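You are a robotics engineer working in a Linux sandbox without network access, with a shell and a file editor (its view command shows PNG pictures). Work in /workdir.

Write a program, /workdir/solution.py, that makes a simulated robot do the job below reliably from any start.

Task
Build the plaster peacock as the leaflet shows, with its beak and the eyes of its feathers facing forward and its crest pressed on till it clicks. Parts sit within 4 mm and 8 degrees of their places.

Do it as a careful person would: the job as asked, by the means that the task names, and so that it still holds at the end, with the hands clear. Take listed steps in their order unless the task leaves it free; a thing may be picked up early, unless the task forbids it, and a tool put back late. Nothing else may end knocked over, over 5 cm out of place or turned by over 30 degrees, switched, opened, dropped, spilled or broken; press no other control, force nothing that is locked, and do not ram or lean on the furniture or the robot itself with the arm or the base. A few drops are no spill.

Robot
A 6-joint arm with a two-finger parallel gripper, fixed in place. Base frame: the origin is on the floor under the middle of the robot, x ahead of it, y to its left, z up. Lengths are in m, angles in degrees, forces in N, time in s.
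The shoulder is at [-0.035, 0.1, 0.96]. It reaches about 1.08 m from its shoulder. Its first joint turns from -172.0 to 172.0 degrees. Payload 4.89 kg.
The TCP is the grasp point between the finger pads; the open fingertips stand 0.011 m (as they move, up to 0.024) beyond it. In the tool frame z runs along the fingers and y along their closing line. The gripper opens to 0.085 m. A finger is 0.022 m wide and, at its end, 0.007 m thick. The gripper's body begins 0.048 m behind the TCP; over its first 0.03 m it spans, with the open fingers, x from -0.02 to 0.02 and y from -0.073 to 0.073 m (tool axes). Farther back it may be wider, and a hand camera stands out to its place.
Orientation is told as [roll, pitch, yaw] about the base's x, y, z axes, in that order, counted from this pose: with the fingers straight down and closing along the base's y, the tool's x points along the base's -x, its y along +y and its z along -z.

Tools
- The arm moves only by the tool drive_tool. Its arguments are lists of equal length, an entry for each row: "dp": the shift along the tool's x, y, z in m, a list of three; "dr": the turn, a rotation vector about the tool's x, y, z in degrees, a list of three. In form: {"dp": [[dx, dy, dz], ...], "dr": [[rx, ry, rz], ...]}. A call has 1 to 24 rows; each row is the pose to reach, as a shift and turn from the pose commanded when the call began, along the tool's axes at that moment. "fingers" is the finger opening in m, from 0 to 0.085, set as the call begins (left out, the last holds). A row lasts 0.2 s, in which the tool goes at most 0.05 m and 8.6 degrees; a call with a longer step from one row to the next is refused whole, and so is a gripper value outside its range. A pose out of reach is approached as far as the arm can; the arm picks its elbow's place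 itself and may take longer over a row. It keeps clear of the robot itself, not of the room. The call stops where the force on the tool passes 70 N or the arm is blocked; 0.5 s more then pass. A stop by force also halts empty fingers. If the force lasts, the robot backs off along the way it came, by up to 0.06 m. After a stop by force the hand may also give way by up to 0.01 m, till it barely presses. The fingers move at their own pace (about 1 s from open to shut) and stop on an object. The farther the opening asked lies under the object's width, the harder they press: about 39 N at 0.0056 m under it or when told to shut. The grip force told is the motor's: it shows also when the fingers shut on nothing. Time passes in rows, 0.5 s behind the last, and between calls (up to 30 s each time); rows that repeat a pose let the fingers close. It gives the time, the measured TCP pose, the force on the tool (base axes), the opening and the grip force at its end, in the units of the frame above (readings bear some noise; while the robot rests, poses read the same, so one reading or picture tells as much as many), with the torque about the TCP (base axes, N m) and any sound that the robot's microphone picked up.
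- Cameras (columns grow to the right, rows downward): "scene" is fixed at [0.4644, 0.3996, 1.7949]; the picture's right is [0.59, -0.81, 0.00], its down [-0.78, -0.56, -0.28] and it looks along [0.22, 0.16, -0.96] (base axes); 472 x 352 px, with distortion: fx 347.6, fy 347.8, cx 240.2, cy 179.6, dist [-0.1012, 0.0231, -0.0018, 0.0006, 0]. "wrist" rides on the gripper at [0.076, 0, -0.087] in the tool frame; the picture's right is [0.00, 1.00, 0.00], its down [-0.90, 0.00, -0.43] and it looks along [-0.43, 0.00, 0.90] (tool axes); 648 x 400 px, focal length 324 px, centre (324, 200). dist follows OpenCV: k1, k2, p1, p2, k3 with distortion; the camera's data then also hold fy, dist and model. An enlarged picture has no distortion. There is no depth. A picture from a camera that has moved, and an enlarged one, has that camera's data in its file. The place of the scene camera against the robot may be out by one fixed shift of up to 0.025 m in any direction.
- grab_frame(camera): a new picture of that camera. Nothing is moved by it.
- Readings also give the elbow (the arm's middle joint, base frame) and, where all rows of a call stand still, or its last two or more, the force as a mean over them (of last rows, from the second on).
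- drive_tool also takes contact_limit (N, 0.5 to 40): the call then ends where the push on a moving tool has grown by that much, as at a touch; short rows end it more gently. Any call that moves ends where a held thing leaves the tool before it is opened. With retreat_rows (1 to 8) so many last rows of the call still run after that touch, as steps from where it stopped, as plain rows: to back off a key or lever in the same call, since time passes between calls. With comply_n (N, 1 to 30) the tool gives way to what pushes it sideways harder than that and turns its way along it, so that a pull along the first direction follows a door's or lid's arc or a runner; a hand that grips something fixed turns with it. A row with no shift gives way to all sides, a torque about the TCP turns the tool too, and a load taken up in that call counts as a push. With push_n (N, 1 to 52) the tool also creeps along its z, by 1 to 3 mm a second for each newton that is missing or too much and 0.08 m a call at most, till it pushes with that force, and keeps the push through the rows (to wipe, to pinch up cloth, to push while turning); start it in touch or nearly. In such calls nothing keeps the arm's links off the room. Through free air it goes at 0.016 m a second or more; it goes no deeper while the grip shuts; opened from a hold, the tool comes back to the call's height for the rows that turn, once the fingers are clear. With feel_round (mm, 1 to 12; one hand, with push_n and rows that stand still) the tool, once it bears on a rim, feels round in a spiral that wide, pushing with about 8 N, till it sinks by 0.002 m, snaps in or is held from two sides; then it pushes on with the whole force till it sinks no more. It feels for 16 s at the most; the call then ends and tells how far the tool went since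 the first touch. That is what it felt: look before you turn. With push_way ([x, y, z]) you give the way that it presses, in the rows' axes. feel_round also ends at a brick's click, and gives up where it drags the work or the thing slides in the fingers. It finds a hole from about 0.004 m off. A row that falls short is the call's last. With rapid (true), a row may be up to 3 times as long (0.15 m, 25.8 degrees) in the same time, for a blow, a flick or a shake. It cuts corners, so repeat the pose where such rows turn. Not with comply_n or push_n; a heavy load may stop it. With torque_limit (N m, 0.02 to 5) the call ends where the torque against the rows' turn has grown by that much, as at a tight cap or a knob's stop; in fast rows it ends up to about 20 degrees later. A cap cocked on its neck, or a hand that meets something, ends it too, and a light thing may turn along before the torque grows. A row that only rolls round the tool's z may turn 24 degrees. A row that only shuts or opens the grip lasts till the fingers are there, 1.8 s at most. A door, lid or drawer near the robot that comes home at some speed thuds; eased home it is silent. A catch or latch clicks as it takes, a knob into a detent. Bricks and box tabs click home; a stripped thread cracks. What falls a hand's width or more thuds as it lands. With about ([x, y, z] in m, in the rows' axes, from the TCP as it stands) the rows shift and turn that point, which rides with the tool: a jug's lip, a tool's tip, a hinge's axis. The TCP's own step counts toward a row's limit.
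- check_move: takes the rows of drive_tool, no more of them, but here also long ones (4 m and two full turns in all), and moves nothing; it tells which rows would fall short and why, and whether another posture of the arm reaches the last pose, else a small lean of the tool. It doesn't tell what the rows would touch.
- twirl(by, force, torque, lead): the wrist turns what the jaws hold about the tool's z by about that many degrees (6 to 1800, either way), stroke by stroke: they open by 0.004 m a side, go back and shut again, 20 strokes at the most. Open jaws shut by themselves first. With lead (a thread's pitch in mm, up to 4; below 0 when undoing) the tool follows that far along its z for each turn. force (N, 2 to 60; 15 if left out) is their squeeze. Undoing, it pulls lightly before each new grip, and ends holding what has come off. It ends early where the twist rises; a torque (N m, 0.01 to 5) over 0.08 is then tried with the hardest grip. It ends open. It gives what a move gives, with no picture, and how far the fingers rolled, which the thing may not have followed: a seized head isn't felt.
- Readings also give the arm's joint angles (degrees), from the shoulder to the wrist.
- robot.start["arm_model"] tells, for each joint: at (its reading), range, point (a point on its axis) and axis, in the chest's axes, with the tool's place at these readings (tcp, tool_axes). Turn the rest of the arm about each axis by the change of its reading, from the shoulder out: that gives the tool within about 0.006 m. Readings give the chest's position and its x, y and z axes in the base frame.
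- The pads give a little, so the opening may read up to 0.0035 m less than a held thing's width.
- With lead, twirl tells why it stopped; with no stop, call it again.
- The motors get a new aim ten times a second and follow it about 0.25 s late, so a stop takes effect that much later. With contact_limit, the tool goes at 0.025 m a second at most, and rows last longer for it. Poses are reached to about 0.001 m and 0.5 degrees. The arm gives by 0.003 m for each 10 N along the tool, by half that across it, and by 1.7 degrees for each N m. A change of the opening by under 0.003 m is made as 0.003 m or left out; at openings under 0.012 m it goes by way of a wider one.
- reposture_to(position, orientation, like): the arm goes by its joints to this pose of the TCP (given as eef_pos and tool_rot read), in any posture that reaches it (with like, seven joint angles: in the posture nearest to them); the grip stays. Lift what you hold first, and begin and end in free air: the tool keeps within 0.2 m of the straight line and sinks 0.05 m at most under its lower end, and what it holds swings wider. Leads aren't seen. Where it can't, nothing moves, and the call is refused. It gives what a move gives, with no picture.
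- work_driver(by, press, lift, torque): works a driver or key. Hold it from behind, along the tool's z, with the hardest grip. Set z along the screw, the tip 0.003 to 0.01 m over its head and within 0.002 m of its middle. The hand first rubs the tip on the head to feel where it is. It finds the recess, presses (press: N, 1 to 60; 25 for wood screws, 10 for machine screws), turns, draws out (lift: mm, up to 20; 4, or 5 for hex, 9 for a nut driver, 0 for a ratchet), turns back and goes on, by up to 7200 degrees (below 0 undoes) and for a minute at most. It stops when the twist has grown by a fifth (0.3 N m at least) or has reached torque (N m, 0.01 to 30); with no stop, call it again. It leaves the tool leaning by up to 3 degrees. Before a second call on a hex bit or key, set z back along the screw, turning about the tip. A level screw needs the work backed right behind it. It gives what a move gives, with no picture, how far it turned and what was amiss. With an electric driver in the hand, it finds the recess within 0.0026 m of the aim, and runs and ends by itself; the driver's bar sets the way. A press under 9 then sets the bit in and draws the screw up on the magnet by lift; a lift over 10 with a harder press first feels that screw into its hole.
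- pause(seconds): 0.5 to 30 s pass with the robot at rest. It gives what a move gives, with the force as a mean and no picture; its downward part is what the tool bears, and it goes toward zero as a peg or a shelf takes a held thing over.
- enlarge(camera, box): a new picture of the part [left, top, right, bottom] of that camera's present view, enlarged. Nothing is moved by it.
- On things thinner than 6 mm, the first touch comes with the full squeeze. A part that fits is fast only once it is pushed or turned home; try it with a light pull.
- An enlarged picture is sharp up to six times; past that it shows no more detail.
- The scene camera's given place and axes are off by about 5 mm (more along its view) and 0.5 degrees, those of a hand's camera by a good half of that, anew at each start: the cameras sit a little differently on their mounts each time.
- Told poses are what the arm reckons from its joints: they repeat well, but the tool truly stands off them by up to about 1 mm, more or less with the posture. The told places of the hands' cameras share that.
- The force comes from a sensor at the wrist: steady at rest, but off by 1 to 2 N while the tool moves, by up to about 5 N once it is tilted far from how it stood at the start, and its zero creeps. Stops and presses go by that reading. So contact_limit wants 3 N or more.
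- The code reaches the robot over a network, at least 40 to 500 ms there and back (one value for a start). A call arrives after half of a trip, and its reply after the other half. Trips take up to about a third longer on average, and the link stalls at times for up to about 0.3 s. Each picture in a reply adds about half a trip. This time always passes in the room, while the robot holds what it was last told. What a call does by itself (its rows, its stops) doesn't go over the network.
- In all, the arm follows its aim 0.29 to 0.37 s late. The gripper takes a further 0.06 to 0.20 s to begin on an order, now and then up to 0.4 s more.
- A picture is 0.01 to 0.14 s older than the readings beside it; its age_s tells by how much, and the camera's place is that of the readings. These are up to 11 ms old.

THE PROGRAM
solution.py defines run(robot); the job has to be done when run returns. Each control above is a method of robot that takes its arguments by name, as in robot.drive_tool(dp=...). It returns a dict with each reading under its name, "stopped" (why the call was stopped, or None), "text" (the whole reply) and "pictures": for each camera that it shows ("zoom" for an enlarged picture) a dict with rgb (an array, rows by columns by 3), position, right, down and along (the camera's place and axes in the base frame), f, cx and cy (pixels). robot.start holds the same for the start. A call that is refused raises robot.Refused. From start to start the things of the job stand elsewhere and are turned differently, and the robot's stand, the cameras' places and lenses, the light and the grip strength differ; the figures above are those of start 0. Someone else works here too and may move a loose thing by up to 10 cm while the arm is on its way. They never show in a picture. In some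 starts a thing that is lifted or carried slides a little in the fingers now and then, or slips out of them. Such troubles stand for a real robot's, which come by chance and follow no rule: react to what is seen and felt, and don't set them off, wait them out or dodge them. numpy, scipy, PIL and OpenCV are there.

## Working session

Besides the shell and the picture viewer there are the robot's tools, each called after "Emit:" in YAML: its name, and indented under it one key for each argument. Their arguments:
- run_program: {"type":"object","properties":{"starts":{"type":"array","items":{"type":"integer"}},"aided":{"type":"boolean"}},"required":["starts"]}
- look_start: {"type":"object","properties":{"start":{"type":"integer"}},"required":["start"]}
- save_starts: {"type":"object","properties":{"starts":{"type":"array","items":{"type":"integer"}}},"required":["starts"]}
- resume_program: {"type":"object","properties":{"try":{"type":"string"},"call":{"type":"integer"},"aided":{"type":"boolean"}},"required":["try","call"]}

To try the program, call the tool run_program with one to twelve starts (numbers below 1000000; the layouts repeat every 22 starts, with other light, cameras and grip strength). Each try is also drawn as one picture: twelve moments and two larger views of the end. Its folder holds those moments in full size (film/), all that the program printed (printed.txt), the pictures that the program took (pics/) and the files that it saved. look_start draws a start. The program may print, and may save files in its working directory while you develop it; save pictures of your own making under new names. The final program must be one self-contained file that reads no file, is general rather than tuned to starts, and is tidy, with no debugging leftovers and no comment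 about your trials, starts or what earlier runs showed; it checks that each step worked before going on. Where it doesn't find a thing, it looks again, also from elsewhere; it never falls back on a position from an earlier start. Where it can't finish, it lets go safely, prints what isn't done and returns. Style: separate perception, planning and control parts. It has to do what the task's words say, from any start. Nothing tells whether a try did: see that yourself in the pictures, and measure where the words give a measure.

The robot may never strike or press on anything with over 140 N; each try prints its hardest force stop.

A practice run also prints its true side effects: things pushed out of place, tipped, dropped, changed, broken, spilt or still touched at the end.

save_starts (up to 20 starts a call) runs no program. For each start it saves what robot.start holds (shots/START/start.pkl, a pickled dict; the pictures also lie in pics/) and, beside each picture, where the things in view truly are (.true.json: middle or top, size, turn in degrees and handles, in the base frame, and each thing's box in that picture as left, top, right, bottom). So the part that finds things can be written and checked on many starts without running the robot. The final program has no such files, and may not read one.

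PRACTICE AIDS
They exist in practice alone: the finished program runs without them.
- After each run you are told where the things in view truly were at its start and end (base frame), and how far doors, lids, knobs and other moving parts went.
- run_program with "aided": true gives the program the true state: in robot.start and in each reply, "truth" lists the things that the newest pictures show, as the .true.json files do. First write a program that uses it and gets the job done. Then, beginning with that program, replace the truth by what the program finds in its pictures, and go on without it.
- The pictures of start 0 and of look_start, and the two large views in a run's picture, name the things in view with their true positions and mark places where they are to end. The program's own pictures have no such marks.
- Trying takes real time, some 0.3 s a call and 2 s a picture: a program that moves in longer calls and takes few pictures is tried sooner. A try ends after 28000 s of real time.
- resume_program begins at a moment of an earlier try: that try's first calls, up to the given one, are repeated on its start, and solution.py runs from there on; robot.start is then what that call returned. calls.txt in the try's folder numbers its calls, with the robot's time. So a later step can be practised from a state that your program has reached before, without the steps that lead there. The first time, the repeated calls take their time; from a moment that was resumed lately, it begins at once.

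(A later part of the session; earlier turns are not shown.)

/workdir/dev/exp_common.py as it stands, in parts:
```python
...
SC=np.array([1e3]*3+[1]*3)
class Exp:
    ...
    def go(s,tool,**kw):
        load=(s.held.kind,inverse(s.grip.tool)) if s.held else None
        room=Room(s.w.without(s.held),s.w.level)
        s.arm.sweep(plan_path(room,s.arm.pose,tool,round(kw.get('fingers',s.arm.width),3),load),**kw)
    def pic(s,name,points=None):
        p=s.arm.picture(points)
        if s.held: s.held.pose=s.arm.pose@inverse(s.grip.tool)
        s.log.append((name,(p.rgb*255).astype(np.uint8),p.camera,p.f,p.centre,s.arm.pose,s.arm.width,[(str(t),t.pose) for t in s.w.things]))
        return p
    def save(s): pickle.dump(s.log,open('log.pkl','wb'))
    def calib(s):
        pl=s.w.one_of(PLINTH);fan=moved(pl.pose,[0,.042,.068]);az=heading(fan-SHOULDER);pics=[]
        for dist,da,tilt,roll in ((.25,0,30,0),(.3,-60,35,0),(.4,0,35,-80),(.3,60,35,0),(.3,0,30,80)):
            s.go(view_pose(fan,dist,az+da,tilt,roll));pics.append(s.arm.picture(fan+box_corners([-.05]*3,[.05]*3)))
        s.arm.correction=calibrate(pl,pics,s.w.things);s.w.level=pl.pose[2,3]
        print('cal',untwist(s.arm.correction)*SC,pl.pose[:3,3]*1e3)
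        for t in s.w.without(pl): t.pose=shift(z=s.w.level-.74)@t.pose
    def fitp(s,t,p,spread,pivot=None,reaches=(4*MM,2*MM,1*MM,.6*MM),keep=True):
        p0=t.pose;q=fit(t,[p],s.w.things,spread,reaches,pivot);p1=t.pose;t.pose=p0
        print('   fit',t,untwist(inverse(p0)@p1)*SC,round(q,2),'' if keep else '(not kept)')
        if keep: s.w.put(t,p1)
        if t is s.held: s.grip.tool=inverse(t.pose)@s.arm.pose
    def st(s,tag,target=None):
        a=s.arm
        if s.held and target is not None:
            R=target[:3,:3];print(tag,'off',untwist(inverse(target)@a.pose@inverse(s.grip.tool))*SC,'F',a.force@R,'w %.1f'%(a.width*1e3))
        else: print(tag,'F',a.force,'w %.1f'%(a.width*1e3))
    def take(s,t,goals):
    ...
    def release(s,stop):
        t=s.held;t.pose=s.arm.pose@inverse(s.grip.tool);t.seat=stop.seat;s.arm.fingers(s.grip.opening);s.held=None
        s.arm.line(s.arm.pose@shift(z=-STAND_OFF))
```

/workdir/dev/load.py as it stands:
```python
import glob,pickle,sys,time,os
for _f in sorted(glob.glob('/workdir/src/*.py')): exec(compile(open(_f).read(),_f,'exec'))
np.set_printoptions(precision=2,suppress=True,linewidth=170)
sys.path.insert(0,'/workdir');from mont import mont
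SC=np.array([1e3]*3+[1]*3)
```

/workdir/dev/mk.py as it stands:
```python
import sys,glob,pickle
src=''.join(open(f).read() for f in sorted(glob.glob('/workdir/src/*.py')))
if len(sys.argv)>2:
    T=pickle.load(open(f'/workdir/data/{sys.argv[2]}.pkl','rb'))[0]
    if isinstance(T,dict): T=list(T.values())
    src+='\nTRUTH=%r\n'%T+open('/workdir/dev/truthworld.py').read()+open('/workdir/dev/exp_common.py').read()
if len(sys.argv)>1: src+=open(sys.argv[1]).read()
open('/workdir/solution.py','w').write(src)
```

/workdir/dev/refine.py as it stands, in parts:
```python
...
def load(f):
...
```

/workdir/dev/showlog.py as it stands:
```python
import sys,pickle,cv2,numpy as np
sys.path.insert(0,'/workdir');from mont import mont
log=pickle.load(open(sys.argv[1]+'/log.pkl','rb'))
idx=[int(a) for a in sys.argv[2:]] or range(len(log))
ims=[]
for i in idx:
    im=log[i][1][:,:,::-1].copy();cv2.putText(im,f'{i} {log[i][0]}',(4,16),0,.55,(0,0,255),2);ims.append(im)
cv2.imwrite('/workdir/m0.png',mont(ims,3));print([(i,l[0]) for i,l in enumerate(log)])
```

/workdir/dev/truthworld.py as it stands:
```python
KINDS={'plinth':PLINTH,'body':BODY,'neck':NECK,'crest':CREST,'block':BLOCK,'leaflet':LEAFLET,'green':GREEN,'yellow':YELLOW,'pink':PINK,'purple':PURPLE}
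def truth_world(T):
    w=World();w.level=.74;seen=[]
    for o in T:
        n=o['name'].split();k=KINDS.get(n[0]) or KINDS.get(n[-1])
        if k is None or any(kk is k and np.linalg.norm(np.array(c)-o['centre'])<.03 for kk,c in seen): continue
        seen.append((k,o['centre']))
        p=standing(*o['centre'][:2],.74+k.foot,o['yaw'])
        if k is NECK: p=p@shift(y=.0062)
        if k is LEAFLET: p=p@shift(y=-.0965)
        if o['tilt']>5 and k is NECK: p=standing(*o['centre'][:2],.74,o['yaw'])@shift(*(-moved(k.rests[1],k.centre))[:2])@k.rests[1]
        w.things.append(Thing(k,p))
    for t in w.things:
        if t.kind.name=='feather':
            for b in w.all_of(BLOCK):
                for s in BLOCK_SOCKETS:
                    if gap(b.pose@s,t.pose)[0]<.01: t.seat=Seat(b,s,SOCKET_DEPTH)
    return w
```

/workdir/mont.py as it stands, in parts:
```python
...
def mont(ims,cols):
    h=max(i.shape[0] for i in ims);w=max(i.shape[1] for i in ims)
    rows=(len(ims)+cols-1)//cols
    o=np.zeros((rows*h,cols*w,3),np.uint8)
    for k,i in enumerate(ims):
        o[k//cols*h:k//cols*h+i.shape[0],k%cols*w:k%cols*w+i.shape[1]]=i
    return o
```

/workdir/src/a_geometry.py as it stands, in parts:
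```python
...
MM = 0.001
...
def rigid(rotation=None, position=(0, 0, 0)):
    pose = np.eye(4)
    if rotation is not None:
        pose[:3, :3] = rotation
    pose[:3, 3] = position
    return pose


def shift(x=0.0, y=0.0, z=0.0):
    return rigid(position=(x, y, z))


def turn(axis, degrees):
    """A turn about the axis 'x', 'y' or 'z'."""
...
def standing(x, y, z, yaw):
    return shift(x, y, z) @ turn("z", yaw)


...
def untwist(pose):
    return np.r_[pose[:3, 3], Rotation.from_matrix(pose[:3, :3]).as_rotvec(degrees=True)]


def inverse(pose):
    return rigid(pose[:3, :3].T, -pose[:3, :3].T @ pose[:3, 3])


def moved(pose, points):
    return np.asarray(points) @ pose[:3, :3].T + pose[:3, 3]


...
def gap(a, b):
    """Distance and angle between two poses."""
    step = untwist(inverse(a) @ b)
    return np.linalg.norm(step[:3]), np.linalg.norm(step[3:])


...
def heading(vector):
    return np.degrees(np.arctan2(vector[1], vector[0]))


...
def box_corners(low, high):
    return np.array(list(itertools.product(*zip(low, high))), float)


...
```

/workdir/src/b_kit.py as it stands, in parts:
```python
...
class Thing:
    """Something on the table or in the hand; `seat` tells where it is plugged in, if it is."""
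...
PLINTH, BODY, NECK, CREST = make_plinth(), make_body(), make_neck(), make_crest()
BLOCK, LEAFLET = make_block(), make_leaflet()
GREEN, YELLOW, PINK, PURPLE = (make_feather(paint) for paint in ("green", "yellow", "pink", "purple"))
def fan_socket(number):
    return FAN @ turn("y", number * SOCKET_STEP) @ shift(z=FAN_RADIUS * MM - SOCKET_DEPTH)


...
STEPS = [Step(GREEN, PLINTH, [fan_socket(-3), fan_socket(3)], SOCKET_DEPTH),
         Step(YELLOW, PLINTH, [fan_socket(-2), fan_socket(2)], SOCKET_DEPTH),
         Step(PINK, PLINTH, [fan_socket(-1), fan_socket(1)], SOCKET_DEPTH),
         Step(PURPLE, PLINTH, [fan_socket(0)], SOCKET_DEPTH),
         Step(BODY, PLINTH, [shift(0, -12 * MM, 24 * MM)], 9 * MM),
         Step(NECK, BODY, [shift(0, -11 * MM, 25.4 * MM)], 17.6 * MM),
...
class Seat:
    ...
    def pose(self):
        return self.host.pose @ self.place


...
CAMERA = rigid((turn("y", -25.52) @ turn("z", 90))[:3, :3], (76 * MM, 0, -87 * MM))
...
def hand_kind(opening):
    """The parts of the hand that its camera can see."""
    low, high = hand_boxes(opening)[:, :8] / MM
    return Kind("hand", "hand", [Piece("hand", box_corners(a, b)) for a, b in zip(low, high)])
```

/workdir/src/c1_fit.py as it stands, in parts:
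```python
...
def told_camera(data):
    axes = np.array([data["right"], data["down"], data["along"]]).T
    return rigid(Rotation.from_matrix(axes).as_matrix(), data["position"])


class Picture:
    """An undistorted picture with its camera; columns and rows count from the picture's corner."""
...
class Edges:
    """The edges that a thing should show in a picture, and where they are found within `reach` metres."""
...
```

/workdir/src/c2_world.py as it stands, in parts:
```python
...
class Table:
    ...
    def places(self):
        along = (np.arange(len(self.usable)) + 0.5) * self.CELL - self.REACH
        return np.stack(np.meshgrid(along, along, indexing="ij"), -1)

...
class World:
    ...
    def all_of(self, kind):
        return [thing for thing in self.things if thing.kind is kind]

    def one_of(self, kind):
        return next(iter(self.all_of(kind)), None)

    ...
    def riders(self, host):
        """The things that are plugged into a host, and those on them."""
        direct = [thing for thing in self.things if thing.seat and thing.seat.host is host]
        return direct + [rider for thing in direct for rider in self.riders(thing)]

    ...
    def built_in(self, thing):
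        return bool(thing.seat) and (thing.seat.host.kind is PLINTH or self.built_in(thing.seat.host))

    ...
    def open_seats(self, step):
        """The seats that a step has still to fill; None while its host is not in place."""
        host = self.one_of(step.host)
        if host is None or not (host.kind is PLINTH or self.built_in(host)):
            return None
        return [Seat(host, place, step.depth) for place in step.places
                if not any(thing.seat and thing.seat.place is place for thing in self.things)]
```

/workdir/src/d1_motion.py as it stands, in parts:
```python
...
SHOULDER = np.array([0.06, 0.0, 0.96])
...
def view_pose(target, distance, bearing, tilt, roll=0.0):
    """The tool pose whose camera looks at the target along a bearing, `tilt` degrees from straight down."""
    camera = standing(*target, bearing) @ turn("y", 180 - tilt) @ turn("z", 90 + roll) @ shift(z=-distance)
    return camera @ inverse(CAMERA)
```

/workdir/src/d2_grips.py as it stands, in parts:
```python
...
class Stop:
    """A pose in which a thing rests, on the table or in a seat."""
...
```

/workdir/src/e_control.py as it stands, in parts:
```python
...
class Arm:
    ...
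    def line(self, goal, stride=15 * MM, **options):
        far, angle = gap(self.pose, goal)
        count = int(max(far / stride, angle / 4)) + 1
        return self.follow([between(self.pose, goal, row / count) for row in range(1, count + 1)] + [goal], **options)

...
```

View /workdir/m0.png

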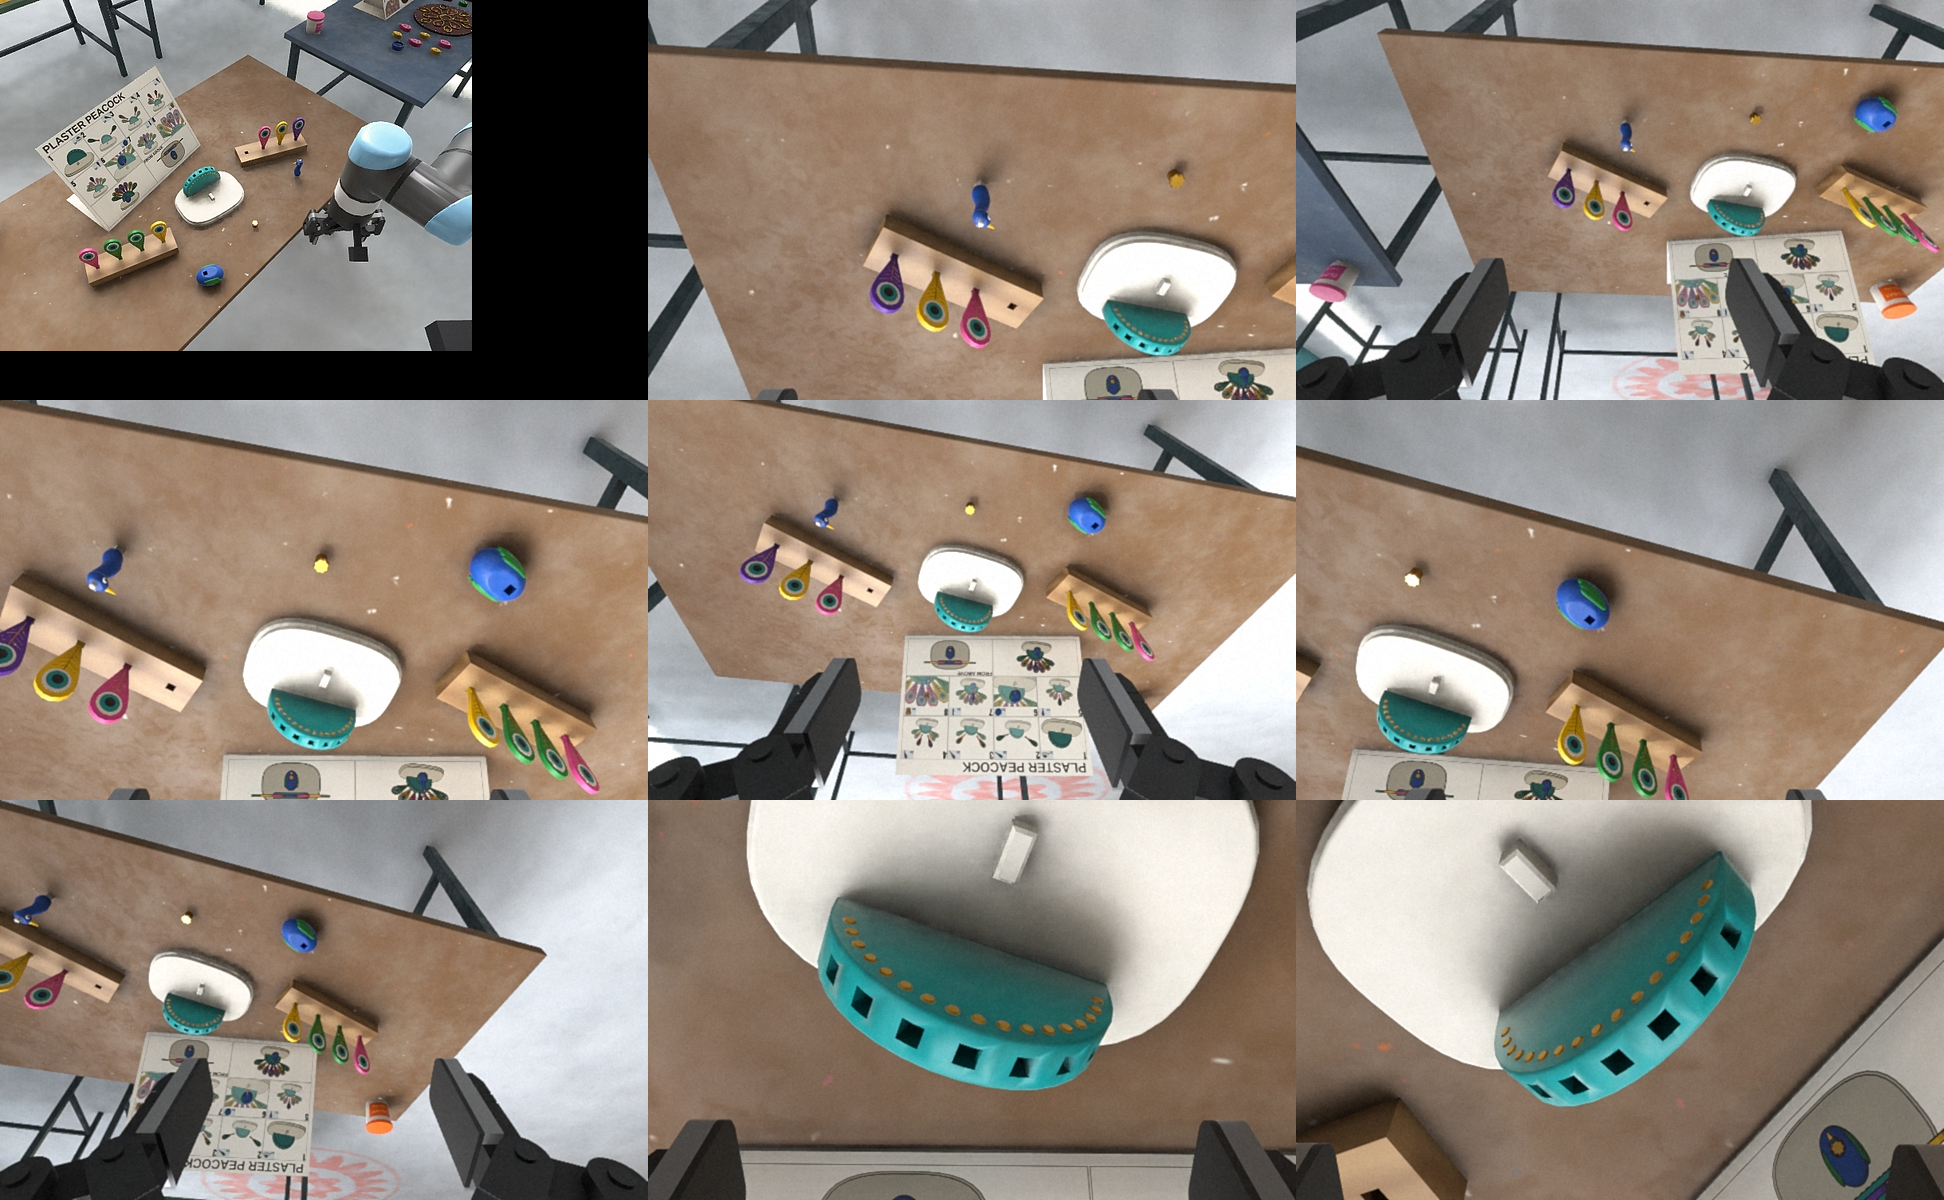

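```bash
cd /workdir; cat > dev/exp2.py <<'E'
def run(robot):
    e=Exp(robot);a=e.arm;w=e.w
    P=w.table.places();r=np.linalg.norm(P-SHOULDER[:2],axis=-1);az=np.degrees(np.arctan2(P[...,1],P[...,0]-.06))
    pl=w.one_of(PLINTH);lf=w.one_of(LEAFLET)
    w.table.usable=(r>.56)&(r<.95)&(abs(az-heading(pl.pose[:3,3]-SHOULDER))<25)
    try:
        e.calib()
        for step in STEPS:
            while w.open_seats(step):
                t=[t for t in w.all_of(step.kind) if not w.built_in(t)][0]
                goals=[Stop(s.pose,s) for s in w.open_seats(step)]
                stop=e.take(t,goals)
                if not (stop.seat and w.built_in(Thing.__new__(Thing)) if False else stop.seat):
                    print('rest',untwist(stop.pose)*SC)
                    e.go(rigid(position=stop.way_out)@stop.pose@e.grip.tool)
                    p=e.pic('rest');e.fitp(t,p,[.003,.0005,.003,1,8,1],a.pose)
                    a.line(shift(z=.005)@stop.pose@e.grip.tool,5*MM)
                    print(a.line(shift(z=-.004)@stop.pose@e.grip.tool,MM,contact_limit=3));e.st(' down',stop.pose)
                    e.release(stop);p=e.pic('rested');e.fitp(t,p,[.003,.003,.0003,.5,.5,5]);continue
                seat=stop.seat;spin=inverse(seat.pose)@stop.pose
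                home=lambda: seat.pose@spin
                aim=lambda h,x=0,y=0: home()@shift(x*MM,y*MM,seat.depth+h*MM)@e.grip.tool
                e.go(aim(25))
                p=e.pic('hover seat')
                host=seat.host
                if host is pl: e.fitp(pl,p,[.002,.002,.0003,.05,.05,.5],reaches=(2*MM,MM,.6*MM))
                else: e.fitp(host,p,[.001,.001,.0005,1,1,2],reaches=(2*MM,MM,.6*MM))
                e.fitp(t,p,[.002,.0005,.002,1,5,1],a.pose,keep=False)
                e.fitp(t,p,[.001,.0005,.0005,.5,3,.5],a.pose,reaches=(2*MM,MM,.6*MM))
                a.line(aim(6),5*MM);a.line(aim(3),1.5*MM);e.st(' at3',home())
                p=e.pic('3mm',moved(home(),box_corners((-.025,-.025,0),(.025,.025,seat.depth+.03))))
                r=a.line(aim(-seat.depth/MM-8),1.2*MM,contact_limit=5);e.st(' pushed %s'%r,home());print('   ',[l for l in a.text.split('\n') if 'ound' in l])
                if t.kind in (BODY,NECK,CREST):
                    for lim in (10,20,30) if t.kind is CREST else (10,):
                        r=a.line(aim(-seat.depth/MM-12),.7*MM,contact_limit=lim);e.st(' pushed %s'%r,home());print(a.text)
                        e.pic('pushed',moved(home(),box_corners((-.025,-.025,0),(.025,.025,seat.depth+.03))))
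                t.pose=a.pose@inverse(e.grip.tool)
                e.release(stop);t.pose=home()
                p=e.pic('released');e.fitp(t,p,[.001,.001,.004,3,3,3],keep=False)
        e.go(view_pose(moved(pl.pose,[0,.02,.11]),.33,heading(pl.pose[:3,1]),60));p=e.pic('end')
        for t in w.riders(pl): e.fitp(t,p,[.001,.001,.004,3,3,3],keep=False)
    finally: e.save()
E
python dev/mk.py dev/exp2.py 8
```

```text
(no output)
```

Emit:
run_program:
  starts: [8]

```text
start 8: the program crashed; ended at 55 s after 29 calls; force stops 0; side effects: none; picture: runs/010_start8/film.png
truly, at the start (base frame, m): peacock plinth middle [0.569, 0.575, 0.788], turned -54.0 degrees; peacock body middle [0.467, 0.478, 0.761], turned -139.0 degrees; peacock neck middle [0.801, 0.482, 0.749], turned 149.0 degrees; green tail feather middle [0.39, 0.739, 0.81], turned -50.0 degrees; yellow tail feather middle [0.788, 0.374, 0.81], turned -38.0 degrees; pink tail feather middle [0.312, 0.83, 0.81], turned -50.0 degrees; purple tail feather middle [0.836, 0.337, 0.81], turned -38.0 degrees; pink tail feather middle [0.741, 0.411, 0.81], turned -38.0 degrees; yellow tail feather middle [0.429, 0.693, 0.81], turned -50.0 degrees; green tail feather middle [0.351, 0.784, 0.81], turned -50.0 degrees; peacock crest middle [0.741, 0.266, 0.749], turned -104.0 degrees; drying block middle [0.765, 0.392, 0.755], turned -38.0 degrees; drying block middle [0.37, 0.761, 0.755], turned -50.0 degrees
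truly, at the end (base frame, m): peacock plinth middle [0.569, 0.575, 0.788], turned -54.0 degrees; peacock body middle [0.467, 0.478, 0.761], turned -139.0 degrees; peacock neck middle [0.801, 0.482, 0.749], turned 149.0 degrees; green tail feather middle [0.528, 0.707, 0.763], turned 129.0 degrees; yellow tail feather middle [0.788, 0.374, 0.81], turned -38.0 degrees; pink tail feather middle [0.312, 0.83, 0.81], turned -50.0 degrees; purple tail feather middle [0.836, 0.337, 0.81], turned -38.0 degrees; pink tail feather middle [0.741, 0.411, 0.81], turned -38.0 degrees; yellow tail feather middle [0.429, 0.693, 0.81], turned -50.0 degrees; green tail feather middle [0.351, 0.784, 0.81], turned -50.0 degrees; peacock crest middle [0.741, 0.266, 0.749], turned -104.0 degrees; drying block middle [0.37, 0.761, 0.755], turned -50.0 degrees; leaflet middle [0.83, 0.664, 0.873], turned -48.0 degrees; drying block middle [0.765, 0.392, 0.755], turned -38.0 degrees
cal [ 0.48  2.86 -8.44 -0.03 -0.12 -0.32] [569.1  576.   739.95]
take green feather 0 4.62 tool in part [ 0.   -0.33 94.   -0.   30.    0.  ]
   fit green feather [ 3.84  0.43  0.17  0.11  0.16 -0.32] 0.92 
 down None [-0.37  0.25  0.82  0.09 -0.04 -0.14]
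 shut F [-0.88 -2.58  1.67] w 8.2
 lift None
   fit plinth [ 1.3   0.55 -0.21 -0.01 -0.    0.11] 0.98 
   fit green feather [-4.83 -1.19 -0.53  0.15  1.85  0.53] 0.89 (not kept)
   fit green feather [-4.32 -1.21  0.13  0.11  2.49  0.45] 0.95 
 at3 off [ 0.28  0.54 23.42  0.21 -0.25  0.03] F [-2.68  1.8   0.65] w 8.2
 pushed stopped in row 7: the force on the tool changed by as much as was asked; the commanded pose now lies on the row's line, as far along as the tool got off [ 0.49  0.67 20.26  0.21 -0.25  0.03] F [-3.24  2.23  0.81] w 8.2
    []
   fit green feather [ 0.22  3.41  1.63  1.48 -0.99  0.56] 0.5 (not kept)
take green feather 1 5.8 tool in part [   0.     -0.33   94.     -0.      0.   -180.  ]
Traceback (most recent call last):
  File "solution.py", line 1264, in run
    stop=e.take(t,goals)
  File "solution.py", line 1242, in take
    s.go(pose@g.tool@shift(z=-STAND_OFF),fingers=g.opening)
    ~~~~^^^^^^^^^^^^^^^^^^^^^^^^^^^^^^^^^^^^^^^^^^^^^^^^^^^
  File "solution.py", line 1215, in go
    s.arm.sweep(plan_path(room,s.arm.pose,tool,round(kw.get('fingers',s.arm.width),3),load),**kw)
                ~~~~~~~~~^^^^^^^^^^^^^^^^^^^^^^^^^^^^^^^^^^^^^^^^^^^^^^^^^^^^^^^^^^^^^^^^^^
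  File "solution.py", line 775, in plan_path
    raise Trouble("a pose is out of reach")
<run_path>.Trouble: a pose is out of reach
```

```bash
cd /workdir; head -12 runs/009_start8/printed.txt; python dev/showlog.py runs/010_start8; cat > dev/draw.py <<'E'
def as_picture(l):
    name,rgb,cam,f,c,tool,width,poses=l
    d=dict(rgb=rgb,position=cam[:3,3],right=cam[:3,0],down=cam[:3,1],along=cam[:3,2],f=f,cx=c[0],cy=c[1])
    p=Picture(d,np.eye(4),Thing(hand_kind(round(width,3)),tool));p.rgb=rgb.astype(np.float32)/255
    return p
def kind_of(n):
    n=n.split()[0];return dict(plinth=PLINTH,body=BODY,neck=NECK,crest=CREST,block=BLOCK,leaflet=LEAFLET,green=GREEN,yellow=YELLOW,pink=PINK,purple=PURPLE)[n]
def draw(p,things,scale=1,title=''):
    im=cv2.resize((p.rgb[:,:,::-1]*255).astype(np.uint8),None,fx=scale,fy=scale,interpolation=cv2.INTER_CUBIC)
    for t in things:
        if (moved(inverse(p.camera),t.middle)[2]<.03): continue
        e=Edges(t,p,things,MM)
        for (x,y),s in zip(e.pixels*scale,e.seen): cv2.circle(im,(int(x),int(y)),1,(0,255,0) if s else (0,0,255),-1)
    cv2.putText(im,title,(4,16),0,.55,(0,0,255),2)
    return im
E
python - <<'E'
exec(open('/workdir/dev/load.py').read());exec(open('/workdir/dev/draw.py').read())
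log=pickle.load(open('runs/010_start8/log.pkl','rb'))
cv2.imwrite('m0.png',mont([draw(as_picture(l),[Thing(kind_of(n),p) for n,p in l[-1]],1.5,l[0]) for l in log],2))
E
```

```text
['block', 'block', 'body', 'crest', 'green feather', 'green feather', 'leaflet', 'neck', 'pink feather', 'pink feather', 'plinth', 'purple feather', 'yellow feather', 'yellow feather']
cal [ 0.48  2.86 -8.53 -0.03 -0.13 -0.34] [569.11 575.98 739.97]
take purple feather 0 5.8 tool in part [   0.     -0.33   94.     -0.      0.   -180.  ]
   fit purple feather [-0.84  0.17 -0.16 -0.13 -0.09  0.25] 0.95 
 down None [ 0.03 -0.21 -0.49  0.07  0.09 -0.35]
 shut F [ 0.75 -0.15 -0.04] w 8.2
 lift None
   fit plinth [-0.49 -0.06 -0.18 -0.01 -0.   -0.15] 0.91 
   fit purple feather [-0.27  0.35  1.92 -0.23 -0.49  0.04] 0.96 (not kept)
   fit purple feather [ 0.32  0.32  0.24 -0.23 -0.27 -0.08] 0.95 
hover off [ 0.2  -0.01 25.04 -0.07 -0.49  0.29] F [ 0.64 -0.48  0.2 ] w 8.2
   fit purple feather [-0.59 -0.03  1.37 -0.01  0.08 -0.19] 0.81 (not kept)
[(0, 'hover green feather'), (1, 'hover seat'), (2, '3mm'), (3, 'released')]
```

View /workdir/m0.png

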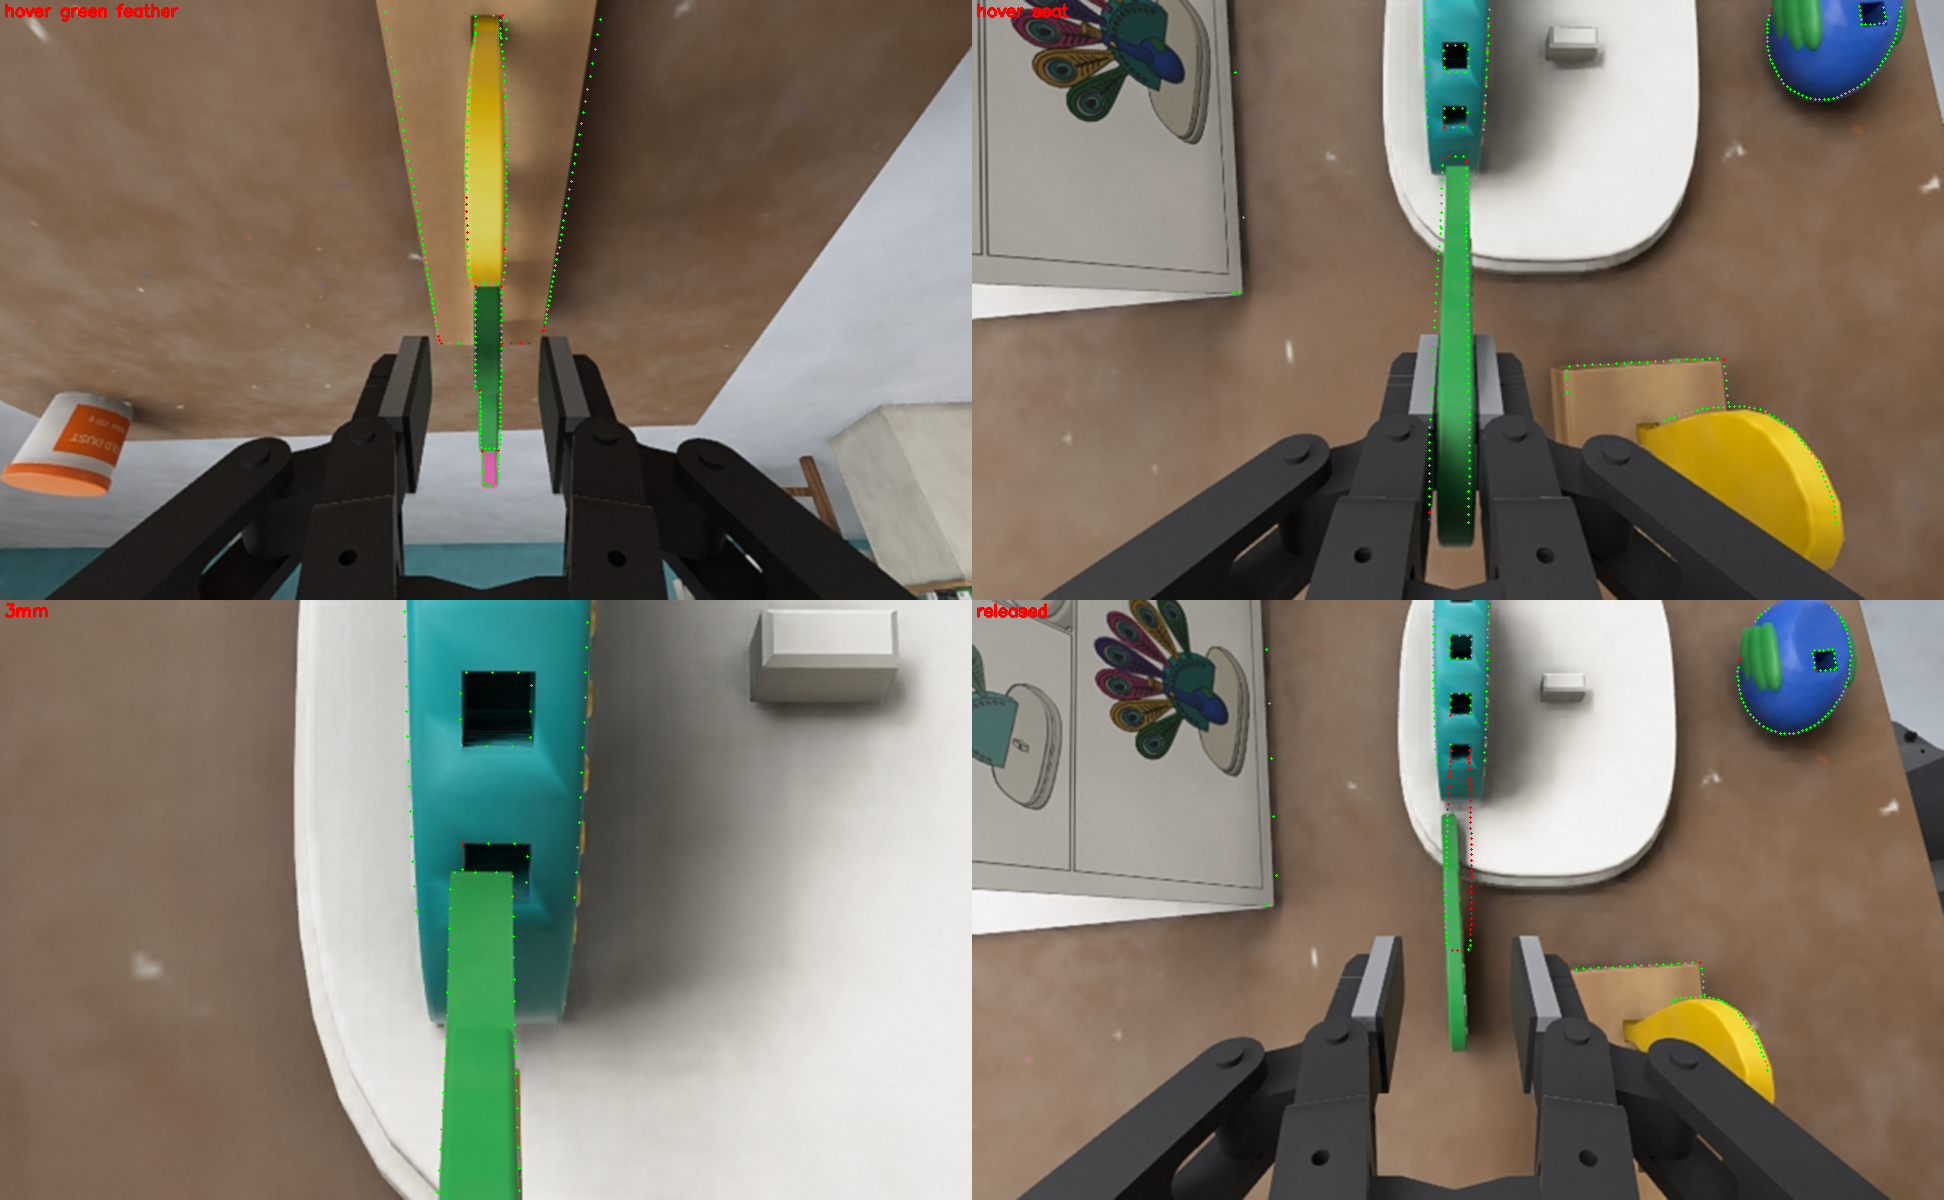

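```bash
cd /workdir; python - <<'E'
exec(open('/workdir/dev/load.py').read());exec(open('/workdir/dev/draw.py').read())
log=pickle.load(open('runs/010_start8/log.pkl','rb'))
for l in log[1:3]:
    p=as_picture(l);th=[Thing(kind_of(n),q) for n,q in l[-1]]
    pl=th[0];g=min([t for t in th if t.kind is GREEN],key=lambda t:gap(t.pose,l[5])[0])
    print(l[0],p.f,p.centre,l[6])
    for k in (-3,3):
        print(k,untwist(inverse(pl.pose@fan_socket(k))@g.pose)*SC, 'cam in socket',moved(inverse(pl.pose@fan_socket(k)),p.camera[:3,3])*1e3)
    print('in hand',untwist(inverse(l[5])@g.pose)*SC)
E
cat runs/010_start8/calls.txt | cut -c1-150 | tail -14
```

```text
hover seat 323.6 [324. 200.] 0.0082
-3 [-0.89  0.3  45.98 -0.23 -0.11  0.54] cam in socket [113.68   0.2  182.36]
3 [ -75.75    0.3   -86.76   -0.7  -120.11    0.08] cam in socket [-251.14    0.2   -55.73]
in hand [  47.02   -0.38   80.55 -173.74   -0.25   46.78]
3mm 880.5 [321.3 424.5] 0.0082
-3 [-0.78  1.69 24.49  0.11 -0.24  0.19] cam in socket [111.73   0.64 166.04]
3 [ -57.19    1.69  -75.92   -0.13 -120.24    0.24] cam in socket [-236.03    0.64  -49.26]
in hand [  43.22    0.82   82.61 -174.72    0.49   42.99]
16 34.9 s drive_tool
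17 35.8 s drive_tool
18 37.6 s drive_tool
19 40.4 s drive_tool
20 42.7 s drive_tool
21 46.0 s drive_tool
22 46.2 s enlarge
23 48.3 s drive_tool
24 49.8 s drive_tool
25 49.9 s enlarge
26 52.0 s drive_tool
27 53.7 s drive_tool
28 55.2 s drive_tool
29 55.3 s enlarge
```

```bash
cd /workdir; python - <<'E'
exec(open('/workdir/dev/load.py').read())
def pose(e,r): return rigid(Rotation.from_euler("xyz", r, degrees=True).as_matrix() * (-1, 1, -1), e)
for s in (8,2):
    st=pickle.load(open(f'shots/{s}/start.pkl','rb'))
    w=st['pictures']['wrist'];print({k:v for k,v in w.items() if k!='rgb'},st['eef_pos'],st['tool_rot'])
    print('start',untwist(inverse(CAMERA)@inverse(pose(st['eef_pos'],st['tool_rot']))@told_camera(w))*SC)
    T,log=pickle.load(open(f'data/{s}.pkl','rb'))
    for n,e,r,p in log[1:]:
        print(n,r,untwist(inverse(CAMERA)@inverse(pose(e,r))@told_camera(p))*SC)
E
```

```text
{'position': array([0.4 , 0.42, 1.08]), 'right': array([0., 1., 0.]), 'down': array([ 0.9 , -0.  ,  0.43]), 'along': array([ 0.43, -0.  , -0.9 ]), 'f': 323.6, 'cx': 324.0, 'cy': 200.0, 'age_s': 0.028} [0.4771, 0.4176, 0.9937] [0.1, 0.0, 0.0]
start [ 1.25 -1.24  0.52  0.07 -0.11  0.06]
over [0.0, -17.8, 42.5] [ 1.22 -0.51  1.31  0.11 -0.13  0.14]
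wide [0.0, -17.8, 42.5] [ 1.44 -0.47  1.35  0.15 -0.18  0.16]
over [-0.2, -16.5, 48.5] [ 0.41 -0.41  0.88 -0.    0.11  0.11]
wide [-0.2, -16.5, 48.5] [ 0.19 -0.44  1.   -0.02  0.17  0.15]
over [-0.1, -17.7, 54.6] [ 0.49 -0.3   1.05  0.12  0.02  0.16]
wide [-0.1, -17.7, 54.6] [ 0.27 -0.35  1.15  0.14  0.05  0.19]
plinth [0.0, -4.3, 48.6] [ 0.99 -0.68  1.41  0.11 -0.07  0.12]
plinth [0.0, -9.5, -11.5] [ 1.02 -1.01  0.59  0.04 -0.15  0.01]
plinth [-35.9, 15.3, 115.5] [-0.99 -0.37  1.04  0.02  0.06  0.06]
plinth [0.1, -9.4, 108.5] [-0.16 -0.51  1.25  0.    0.02  0.11]
plinth [31.0, 17.1, -20.0] [ 0.96 -1.54  1.34  0.03 -0.17  0.01]
body [-0.1, -9.6, 14.6] [ 0.88 -1.02  1.12  0.16  0.04  0.05]
body [-0.1, -9.6, 84.5] [ 0.14 -0.08  1.17  0.07 -0.01  0.18]
neck [-0.1, -9.2, -1.7] [ 1.09 -1.56  0.77 -0.01 -0.01  0.11]
neck [-0.2, -9.5, 68.0] [ 0.49 -0.42  1.    0.13 -0.04  0.14]
crest [-0.1, -9.4, -13.7] [ 1.01 -1.73  0.64  0.07 -0.1   0.04]
crest [-0.2, -9.5, 56.4] [ 0.4  -0.42  1.25  0.17  0.05  0.21]
{'position': array([0.19, 0.39, 1.09]), 'right': array([-0.,  1.,  0.]), 'down': array([ 0.9 , -0.  ,  0.43]), 'along': array([ 0.43,  0.  , -0.9 ]), 'f': 323.6, 'cx': 324.0, 'cy': 200.0, 'age_s': 0.093} [0.2716, 0.3915, 1.0064] [0.1, -0.1, 0.0]
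start [ 0.25 -1.19  0.28  0.2   0.02 -0.04]
over [0.0, -17.7, 48.4] [ 0.87 -0.88  0.24  0.18  0.05  0.06]
wide [0.0, -17.7, 48.4] [ 1.09 -0.92  0.2   0.18  0.01  0.06]
over [-0.1, -16.5, 54.6] [ 0.06 -0.75  0.31  0.08  0.27  0.12]
wide [-0.1, -16.5, 54.6] [-0.14 -0.76  0.17  0.06  0.3   0.13]
over [-0.1, -17.8, 60.7] [ 0.84 -0.57  0.29  0.14  0.12  0.02]
wide [-0.1, -17.8, 60.7] [ 0.79 -0.63  0.23  0.14  0.12  0.03]
plinth [0.1, -4.3, 54.6] [ 0.57 -1.29 -0.1  -0.01  0.11  0.05]
plinth [0.2, -9.5, -5.5] [-0.16 -1.24 -0.06  0.23  0.01 -0.07]
plinth [-35.7, 15.4, 121.7] [ 0.92  0.23  0.24 -0.05  0.09  0.11]
plinth [0.1, -9.5, 114.4] [ 0.5  -0.33  0.82 -0.08  0.09  0.  ]
plinth [30.9, 17.1, -14.0] [-0.52 -1.57  0.24  0.14 -0.07  0.01]
body [-0.2, -9.5, 36.1] [ 0.38 -1.58 -0.18  0.11  0.24  0.04]
body [-0.2, -9.5, 105.9] [ 0.49 -0.36  0.55 -0.    0.11  0.15]
neck [-0.2, -9.4, 0.6] [-0.16 -1.33 -0.05  0.06  0.14  0.04]
neck [0.1, -9.4, 70.6] [ 0.92 -0.67  0.17  0.15  0.05  0.07]
crest [0.0, -9.3, 19.4] [ 0.03 -1.47  0.29  0.1   0.14  0.12]
crest [0.0, -9.4, 89.4] [ 0.86 -0.92  0.23  0.06  0.04  0.13]
```

```bash
cd /workdir; cat > dev/exp3.py <<'E'
def run(robot):
    e=Exp(robot);a=e.arm;w=e.w
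    def pose(r): return rigid(Rotation.from_euler("xyz", r['tool_rot'], degrees=True).as_matrix() * (-1, 1, -1), r['eef_pos'])
    def cam():
        r=robot.enlarge(camera='wrist',box=[270,160,378,227]);return told_camera(r['pictures']['zoom']),r
    c,r=cam();print(r.keys(),r['text']);r=robot.grab_frame(camera='wrist');print(r.keys())
    print('start',untwist(inverse(CAMERA)@inverse(a.pose)@c)*SC)
    for yaw,pitch in ((0,0),(60,0),(120,0),(180,0),(120,0),(60,0),(0,0),(-50,0),(-50,-25),(126,25),(126,-25)):
        goal=standing(.5,.5,1.0,yaw)@turn('y',180+pitch)
        try: e.go(goal)
        except Trouble as t: print(t);continue
        p1=a.pose;c1,_=cam();p2=pose(robot.pause(seconds=1));c2,_=cam()
        print(yaw,pitch,'goal->p1',untwist(inverse(goal)@p1)*SC,'\n    p1->p2',untwist(inverse(p1)@p2)*SC,'c1->c2',untwist(inverse(c1)@c2)*SC,'\n    mount',untwist(inverse(CAMERA)@inverse(p2)@c2)*SC,'world',((c2@inverse(CAMERA))[:3,3]-p2[:3,3])*1e3)
    print(a.text)
E
python dev/mk.py dev/exp3.py 8
```

```text
(no output)
```

Emit:
run_program:
  starts: [8]

```text
start 8: the program ran to its end; ended at 61 s after 47 calls; force stops 0; side effects: none; picture: runs/011_start8/film.png
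truly, at the start (base frame, m): peacock plinth middle [0.569, 0.575, 0.788], turned -54.0 degrees; peacock body middle [0.467, 0.478, 0.761], turned -139.0 degrees; peacock neck middle [0.801, 0.482, 0.749], turned 149.0 degrees; green tail feather middle [0.39, 0.739, 0.81], turned -50.0 degrees; yellow tail feather middle [0.788, 0.374, 0.81], turned -38.0 degrees; pink tail feather middle [0.312, 0.83, 0.81], turned -50.0 degrees; purple tail feather middle [0.836, 0.337, 0.81], turned -38.0 degrees; pink tail feather middle [0.741, 0.411, 0.81], turned -38.0 degrees; yellow tail feather middle [0.429, 0.693, 0.81], turned -50.0 degrees; green tail feather middle [0.351, 0.784, 0.81], turned -50.0 degrees; peacock crest middle [0.741, 0.266, 0.749], turned -104.0 degrees; drying block middle [0.765, 0.392, 0.755], turned -38.0 degrees; drying block middle [0.37, 0.761, 0.755], turned -50.0 degrees
truly, at the end (base frame, m): peacock plinth middle [0.569, 0.575, 0.788], turned -54.0 degrees; peacock body middle [0.467, 0.478, 0.761], turned -139.0 degrees; peacock neck middle [0.801, 0.482, 0.749], turned 149.0 degrees; green tail feather middle [0.39, 0.739, 0.81], turned -50.0 degrees; pink tail feather middle [0.312, 0.83, 0.81], turned -50.0 degrees; purple tail feather middle [0.836, 0.337, 0.81], turned -38.0 degrees; yellow tail feather middle [0.429, 0.693, 0.81], turned -50.0 degrees; green tail feather middle [0.351, 0.784, 0.81], turned -50.0 degrees; peacock crest middle [0.741, 0.266, 0.749], turned -104.0 degrees; drying block middle [0.37, 0.761, 0.755], turned -50.0 degrees; leaflet middle [0.83, 0.664, 0.873], turned -48.0 degrees
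   p1->p2 [0. 0. 0. 0. 0. 0.] c1->c2 [ 0.    0.    0.    0.   -0.    0.01] 
    mount [ 0.57 -0.13  0.9   0.08  0.    0.08] world [-0.39  0.4  -0.98]
120 0 goal->p1 [ 0.18  0.68  0.6  -0.    0.2   0.  ] 
    p1->p2 [0. 0. 0. 0. 0. 0.] c1->c2 [-0.   -0.04  0.09  0.   -0.01  0.02] 
    mount [-0.86 -0.03  0.94  0.05 -0.    0.13] world [ 0.66  0.72 -0.94]
180 0 goal->p1 [ 0.1  0.1 -0.6 -0.1 -0.   0.2] 
    p1->p2 [ 0.  -0.   0.1  0.   0.   0. ] c1->c2 [ 0.1  -0.04  0.09 -0.01 -0.01  0.02] 
    mount [-0.72 -1.1   0.69 -0.01  0.    0.15] world [ 0.69  0.79 -1.09]
120 0 goal->p1 [ 0.27 -0.07 -0.1  -0.    0.   -0.1 ] 
    p1->p2 [ 0.09  0.05  0.4   0.    0.   -0.1 ] c1->c2 [-0.09 -0.05 -0.02  0.    0.01 -0.01] 
    mount [-0.66  0.11  0.72  0.01  0.05  0.18] world [ 0.37  0.68 -0.61]
60 0 goal->p1 [-0.45  0.03  0.4  -0.    0.   -0.1 ] 
    p1->p2 [ 0.   0.   0.   0.   0.  -0.1] c1->c2 [-0.09  0.05  0.02  0.    0.   -0.02] 
    mount [ 0.65 -0.15  0.93  0.06  0.02  0.14] world [-0.44  0.45 -0.98]
0 0 goal->p1 [0.5 0.2 0.  0.  0.  0. ] 
    p1->p2 [0. 0. 0. 0. 0. 0.] c1->c2 [ 0.    0.    0.    0.    0.01 -0.01] 
    mount [ 1.2  -1.02  0.51  0.05 -0.07  0.09] world [-0.78  1.01 -0.97]
-50 0 goal->p1 [ 0.42 -0.04 -0.3   0.    0.    0.1 ] 
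    p1->p2 [ 0.   0.   0.   0.   0.  -0.1] c1->c2 [ 0.    0.    0.    0.    0.01 -0.02] 
    mount [ 0.81 -1.84  0.34  0.02 -0.14  0.08] world [-0.6   1.5  -1.12]
-50 -25 goal->p1 [-0.16  0.17  0.3  -0.18  0.2  -0.18] 
    p1->p2 [-0.03 -0.06  0.12  0.    0.    0.  ] c1->c2 [ 0.    0.    0.    0.01 -0.   -0.  ] 
    mount [ 0.76 -1.56 -0.47  0.08 -0.06  0.01] world [-0.43  1.5  -1.04]
126 25 goal->p1 [ 0.22  0.48 -0.12 -0.13  0.2   0.27] 
    p1->p2 [ 0.   0.   0.   0.1 -0.  -0. ] c1->c2 [ 0.06 -0.08 -0.   -0.   -0.01  0.01] 
    mount [-0.68  0.06  0.78 -0.01  0.11  0.12] world [ 0.38  0.38 -0.77]
126 -25 goal->p1 [-0.09 -0.22 -0.29 -0.41  0.   -0.45] 
    p1->p2 [-0.05  0.08  0.03  0.    0.    0.  ] c1->c2 [0.08 0.04 0.05 0.02 0.01 0.  ] 
    mount [-0.54 -0.38  1.    0.07 -0.06  0.14] world [ 0.31  0.81 -1.07]
clock: 59.0
eef_pos: [0.5002, 0.5001, 1.0003]
tool_rot: [0.2, -25.0, 126.5]
force: [-0.7, -1.9, 0.9]
ft_torque: [0.25, -0.08, -0.1]
gripper_width: 0.0853
finger_force: 0.1
joint angles: [28.0, 23.2, 0.0, 85.2, 104.3, 65.3, -99.4]
elbow: [0.2052, 0.0852, 1.351]
joints allow a turn about the tool's z of: [270.0, -70.0]
chest position: [0.0001, -0.0001, 0.9601]
chest axes: [[1.0, 0.0, 0.0], [0.0, 1.0, 0.0], [0.0, 0.0, 1.0]]
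```

```bash
cd /workdir; cat runs/011_start8/printed.txt
```

```text
dict_keys(['stopped', 'text', '5.97 times; it has an f, cx and cy of its own', 'pictures']) 5.97 times; it has an f, cx and cy of its own
dict_keys(['stopped', 'text', 'taken', 'pictures'])
start [ 1.25 -1.11  0.47  0.06 -0.09  0.06]
0 0 goal->p1 [-0.1  0.3 -0.2  0.   0.   0. ] 
    p1->p2 [ 0.  -0.1  0.  -0.1  0.   0. ] c1->c2 [-0.1   0.09  0.04 -0.01  0.    0.01] 
    mount [ 1.35 -0.93  0.56  0.08 -0.12  0.06] world [-0.73  1.09 -1.01]
60 0 goal->p1 [-0.32 -0.16 -0.4  -0.1  -0.1  -0.  ] 
    p1->p2 [0. 0. 0. 0. 0. 0.] c1->c2 [ 0.    0.    0.    0.   -0.    0.01] 
    mount [ 0.57 -0.13  0.9   0.08  0.    0.08] world [-0.39  0.4  -0.98]
120 0 goal->p1 [ 0.18  0.68  0.6  -0.    0.2   0.  ] 
    p1->p2 [0. 0. 0. 0. 0. 0.] c1->c2 [-0.   -0.04  0.09  0.   -0.01  0.02] 
    mount [-0.86 -0.03  0.94  0.05 -0.    0.13] world [ 0.66  0.72 -0.94]
180 0 goal->p1 [ 0.1  0.1 -0.6 -0.1 -0.   0.2] 
    p1->p2 [ 0.  -0.   0.1  0.   0.   0. ] c1->c2 [ 0.1  -0.04  0.09 -0.01 -0.01  0.02] 
    mount [-0.72 -1.1   0.69 -0.01  0.    0.15] world [ 0.69  0.79 -1.09]
120 0 goal->p1 [ 0.27 -0.07 -0.1  -0.    0.   -0.1 ] 
    p1->p2 [ 0.09  0.05  0.4   0.    0.   -0.1 ] c1->c2 [-0.09 -0.05 -0.02  0.    0.01 -0.01] 
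    mount [-0.66  0.11  0.72  0.01  0.05  0.18] world [ 0.37  0.68 -0.61]
60 0 goal->p1 [-0.45  0.03  0.4  -0.    0.   -0.1 ] 
    p1->p2 [ 0.   0.   0.   0.   0.  -0.1] c1->c2 [-0.09  0.05  0.02  0.    0.   -0.02] 
    mount [ 0.65 -0.15  0.93  0.06  0.02  0.14] world [-0.44  0.45 -0.98]
0 0 goal->p1 [0.5 0.2 0.  0.  0.  0. ] 
    p1->p2 [0. 0. 0. 0. 0. 0.] c1->c2 [ 0.    0.    0.    0.    0.01 -0.01] 
    mount [ 1.2  -1.02  0.51  0.05 -0.07  0.09] world [-0.78  1.01 -0.97]
-50 0 goal->p1 [ 0.42 -0.04 -0.3   0.    0.    0.1 ] 
    p1->p2 [ 0.   0.   0.   0.   0.  -0.1] c1->c2 [ 0.    0.    0.    0.    0.01 -0.02] 
    mount [ 0.81 -1.84  0.34  0.02 -0.14  0.08] world [-0.6   1.5  -1.12]
-50 -25 goal->p1 [-0.16  0.17  0.3  -0.18  0.2  -0.18] 
    p1->p2 [-0.03 -0.06  0.12  0.    0.    0.  ] c1->c2 [ 0.    0.    0.    0.01 -0.   -0.  ] 
    mount [ 0.76 -1.56 -0.47  0.08 -0.06  0.01] world [-0.43  1.5  -1.04]
126 25 goal->p1 [ 0.22  0.48 -0.12 -0.13  0.2   0.27] 
    p1->p2 [ 0.   0.   0.   0.1 -0.  -0. ] c1->c2 [ 0.06 -0.08 -0.   -0.   -0.01  0.01] 
    mount [-0.68  0.06  0.78 -0.01  0.11  0.12] world [ 0.38  0.38 -0.77]
126 -25 goal->p1 [-0.09 -0.22 -0.29 -0.41  0.   -0.45] 
    p1->p2 [-0.05  0.08  0.03  0.    0.    0.  ] c1->c2 [0.08 0.04 0.05 0.02 0.01 0.  ] 
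    mount [-0.54 -0.38  1.    0.07 -0.06  0.14] world [ 0.31  0.81 -1.07]
clock: 59.0
eef_pos: [0.5002, 0.5001, 1.0003]
tool_rot: [0.2, -25.0, 126.5]
force: [-0.7, -1.9, 0.9]
ft_torque: [0.25, -0.08, -0.1]
gripper_width: 0.0853
finger_force: 0.1
joint angles: [28.0, 23.2, 0.0, 85.2, 104.3, 65.3, -99.4]
elbow: [0.2052, 0.0852, 1.351]
joints allow a turn about the tool's z of: [270.0, -70.0]
chest position: [0.0001, -0.0001, 0.9601]
chest axes: [[1.0, 0.0, 0.0], [0.0, 1.0, 0.0], [0.0, 0.0, 1.0]]
```

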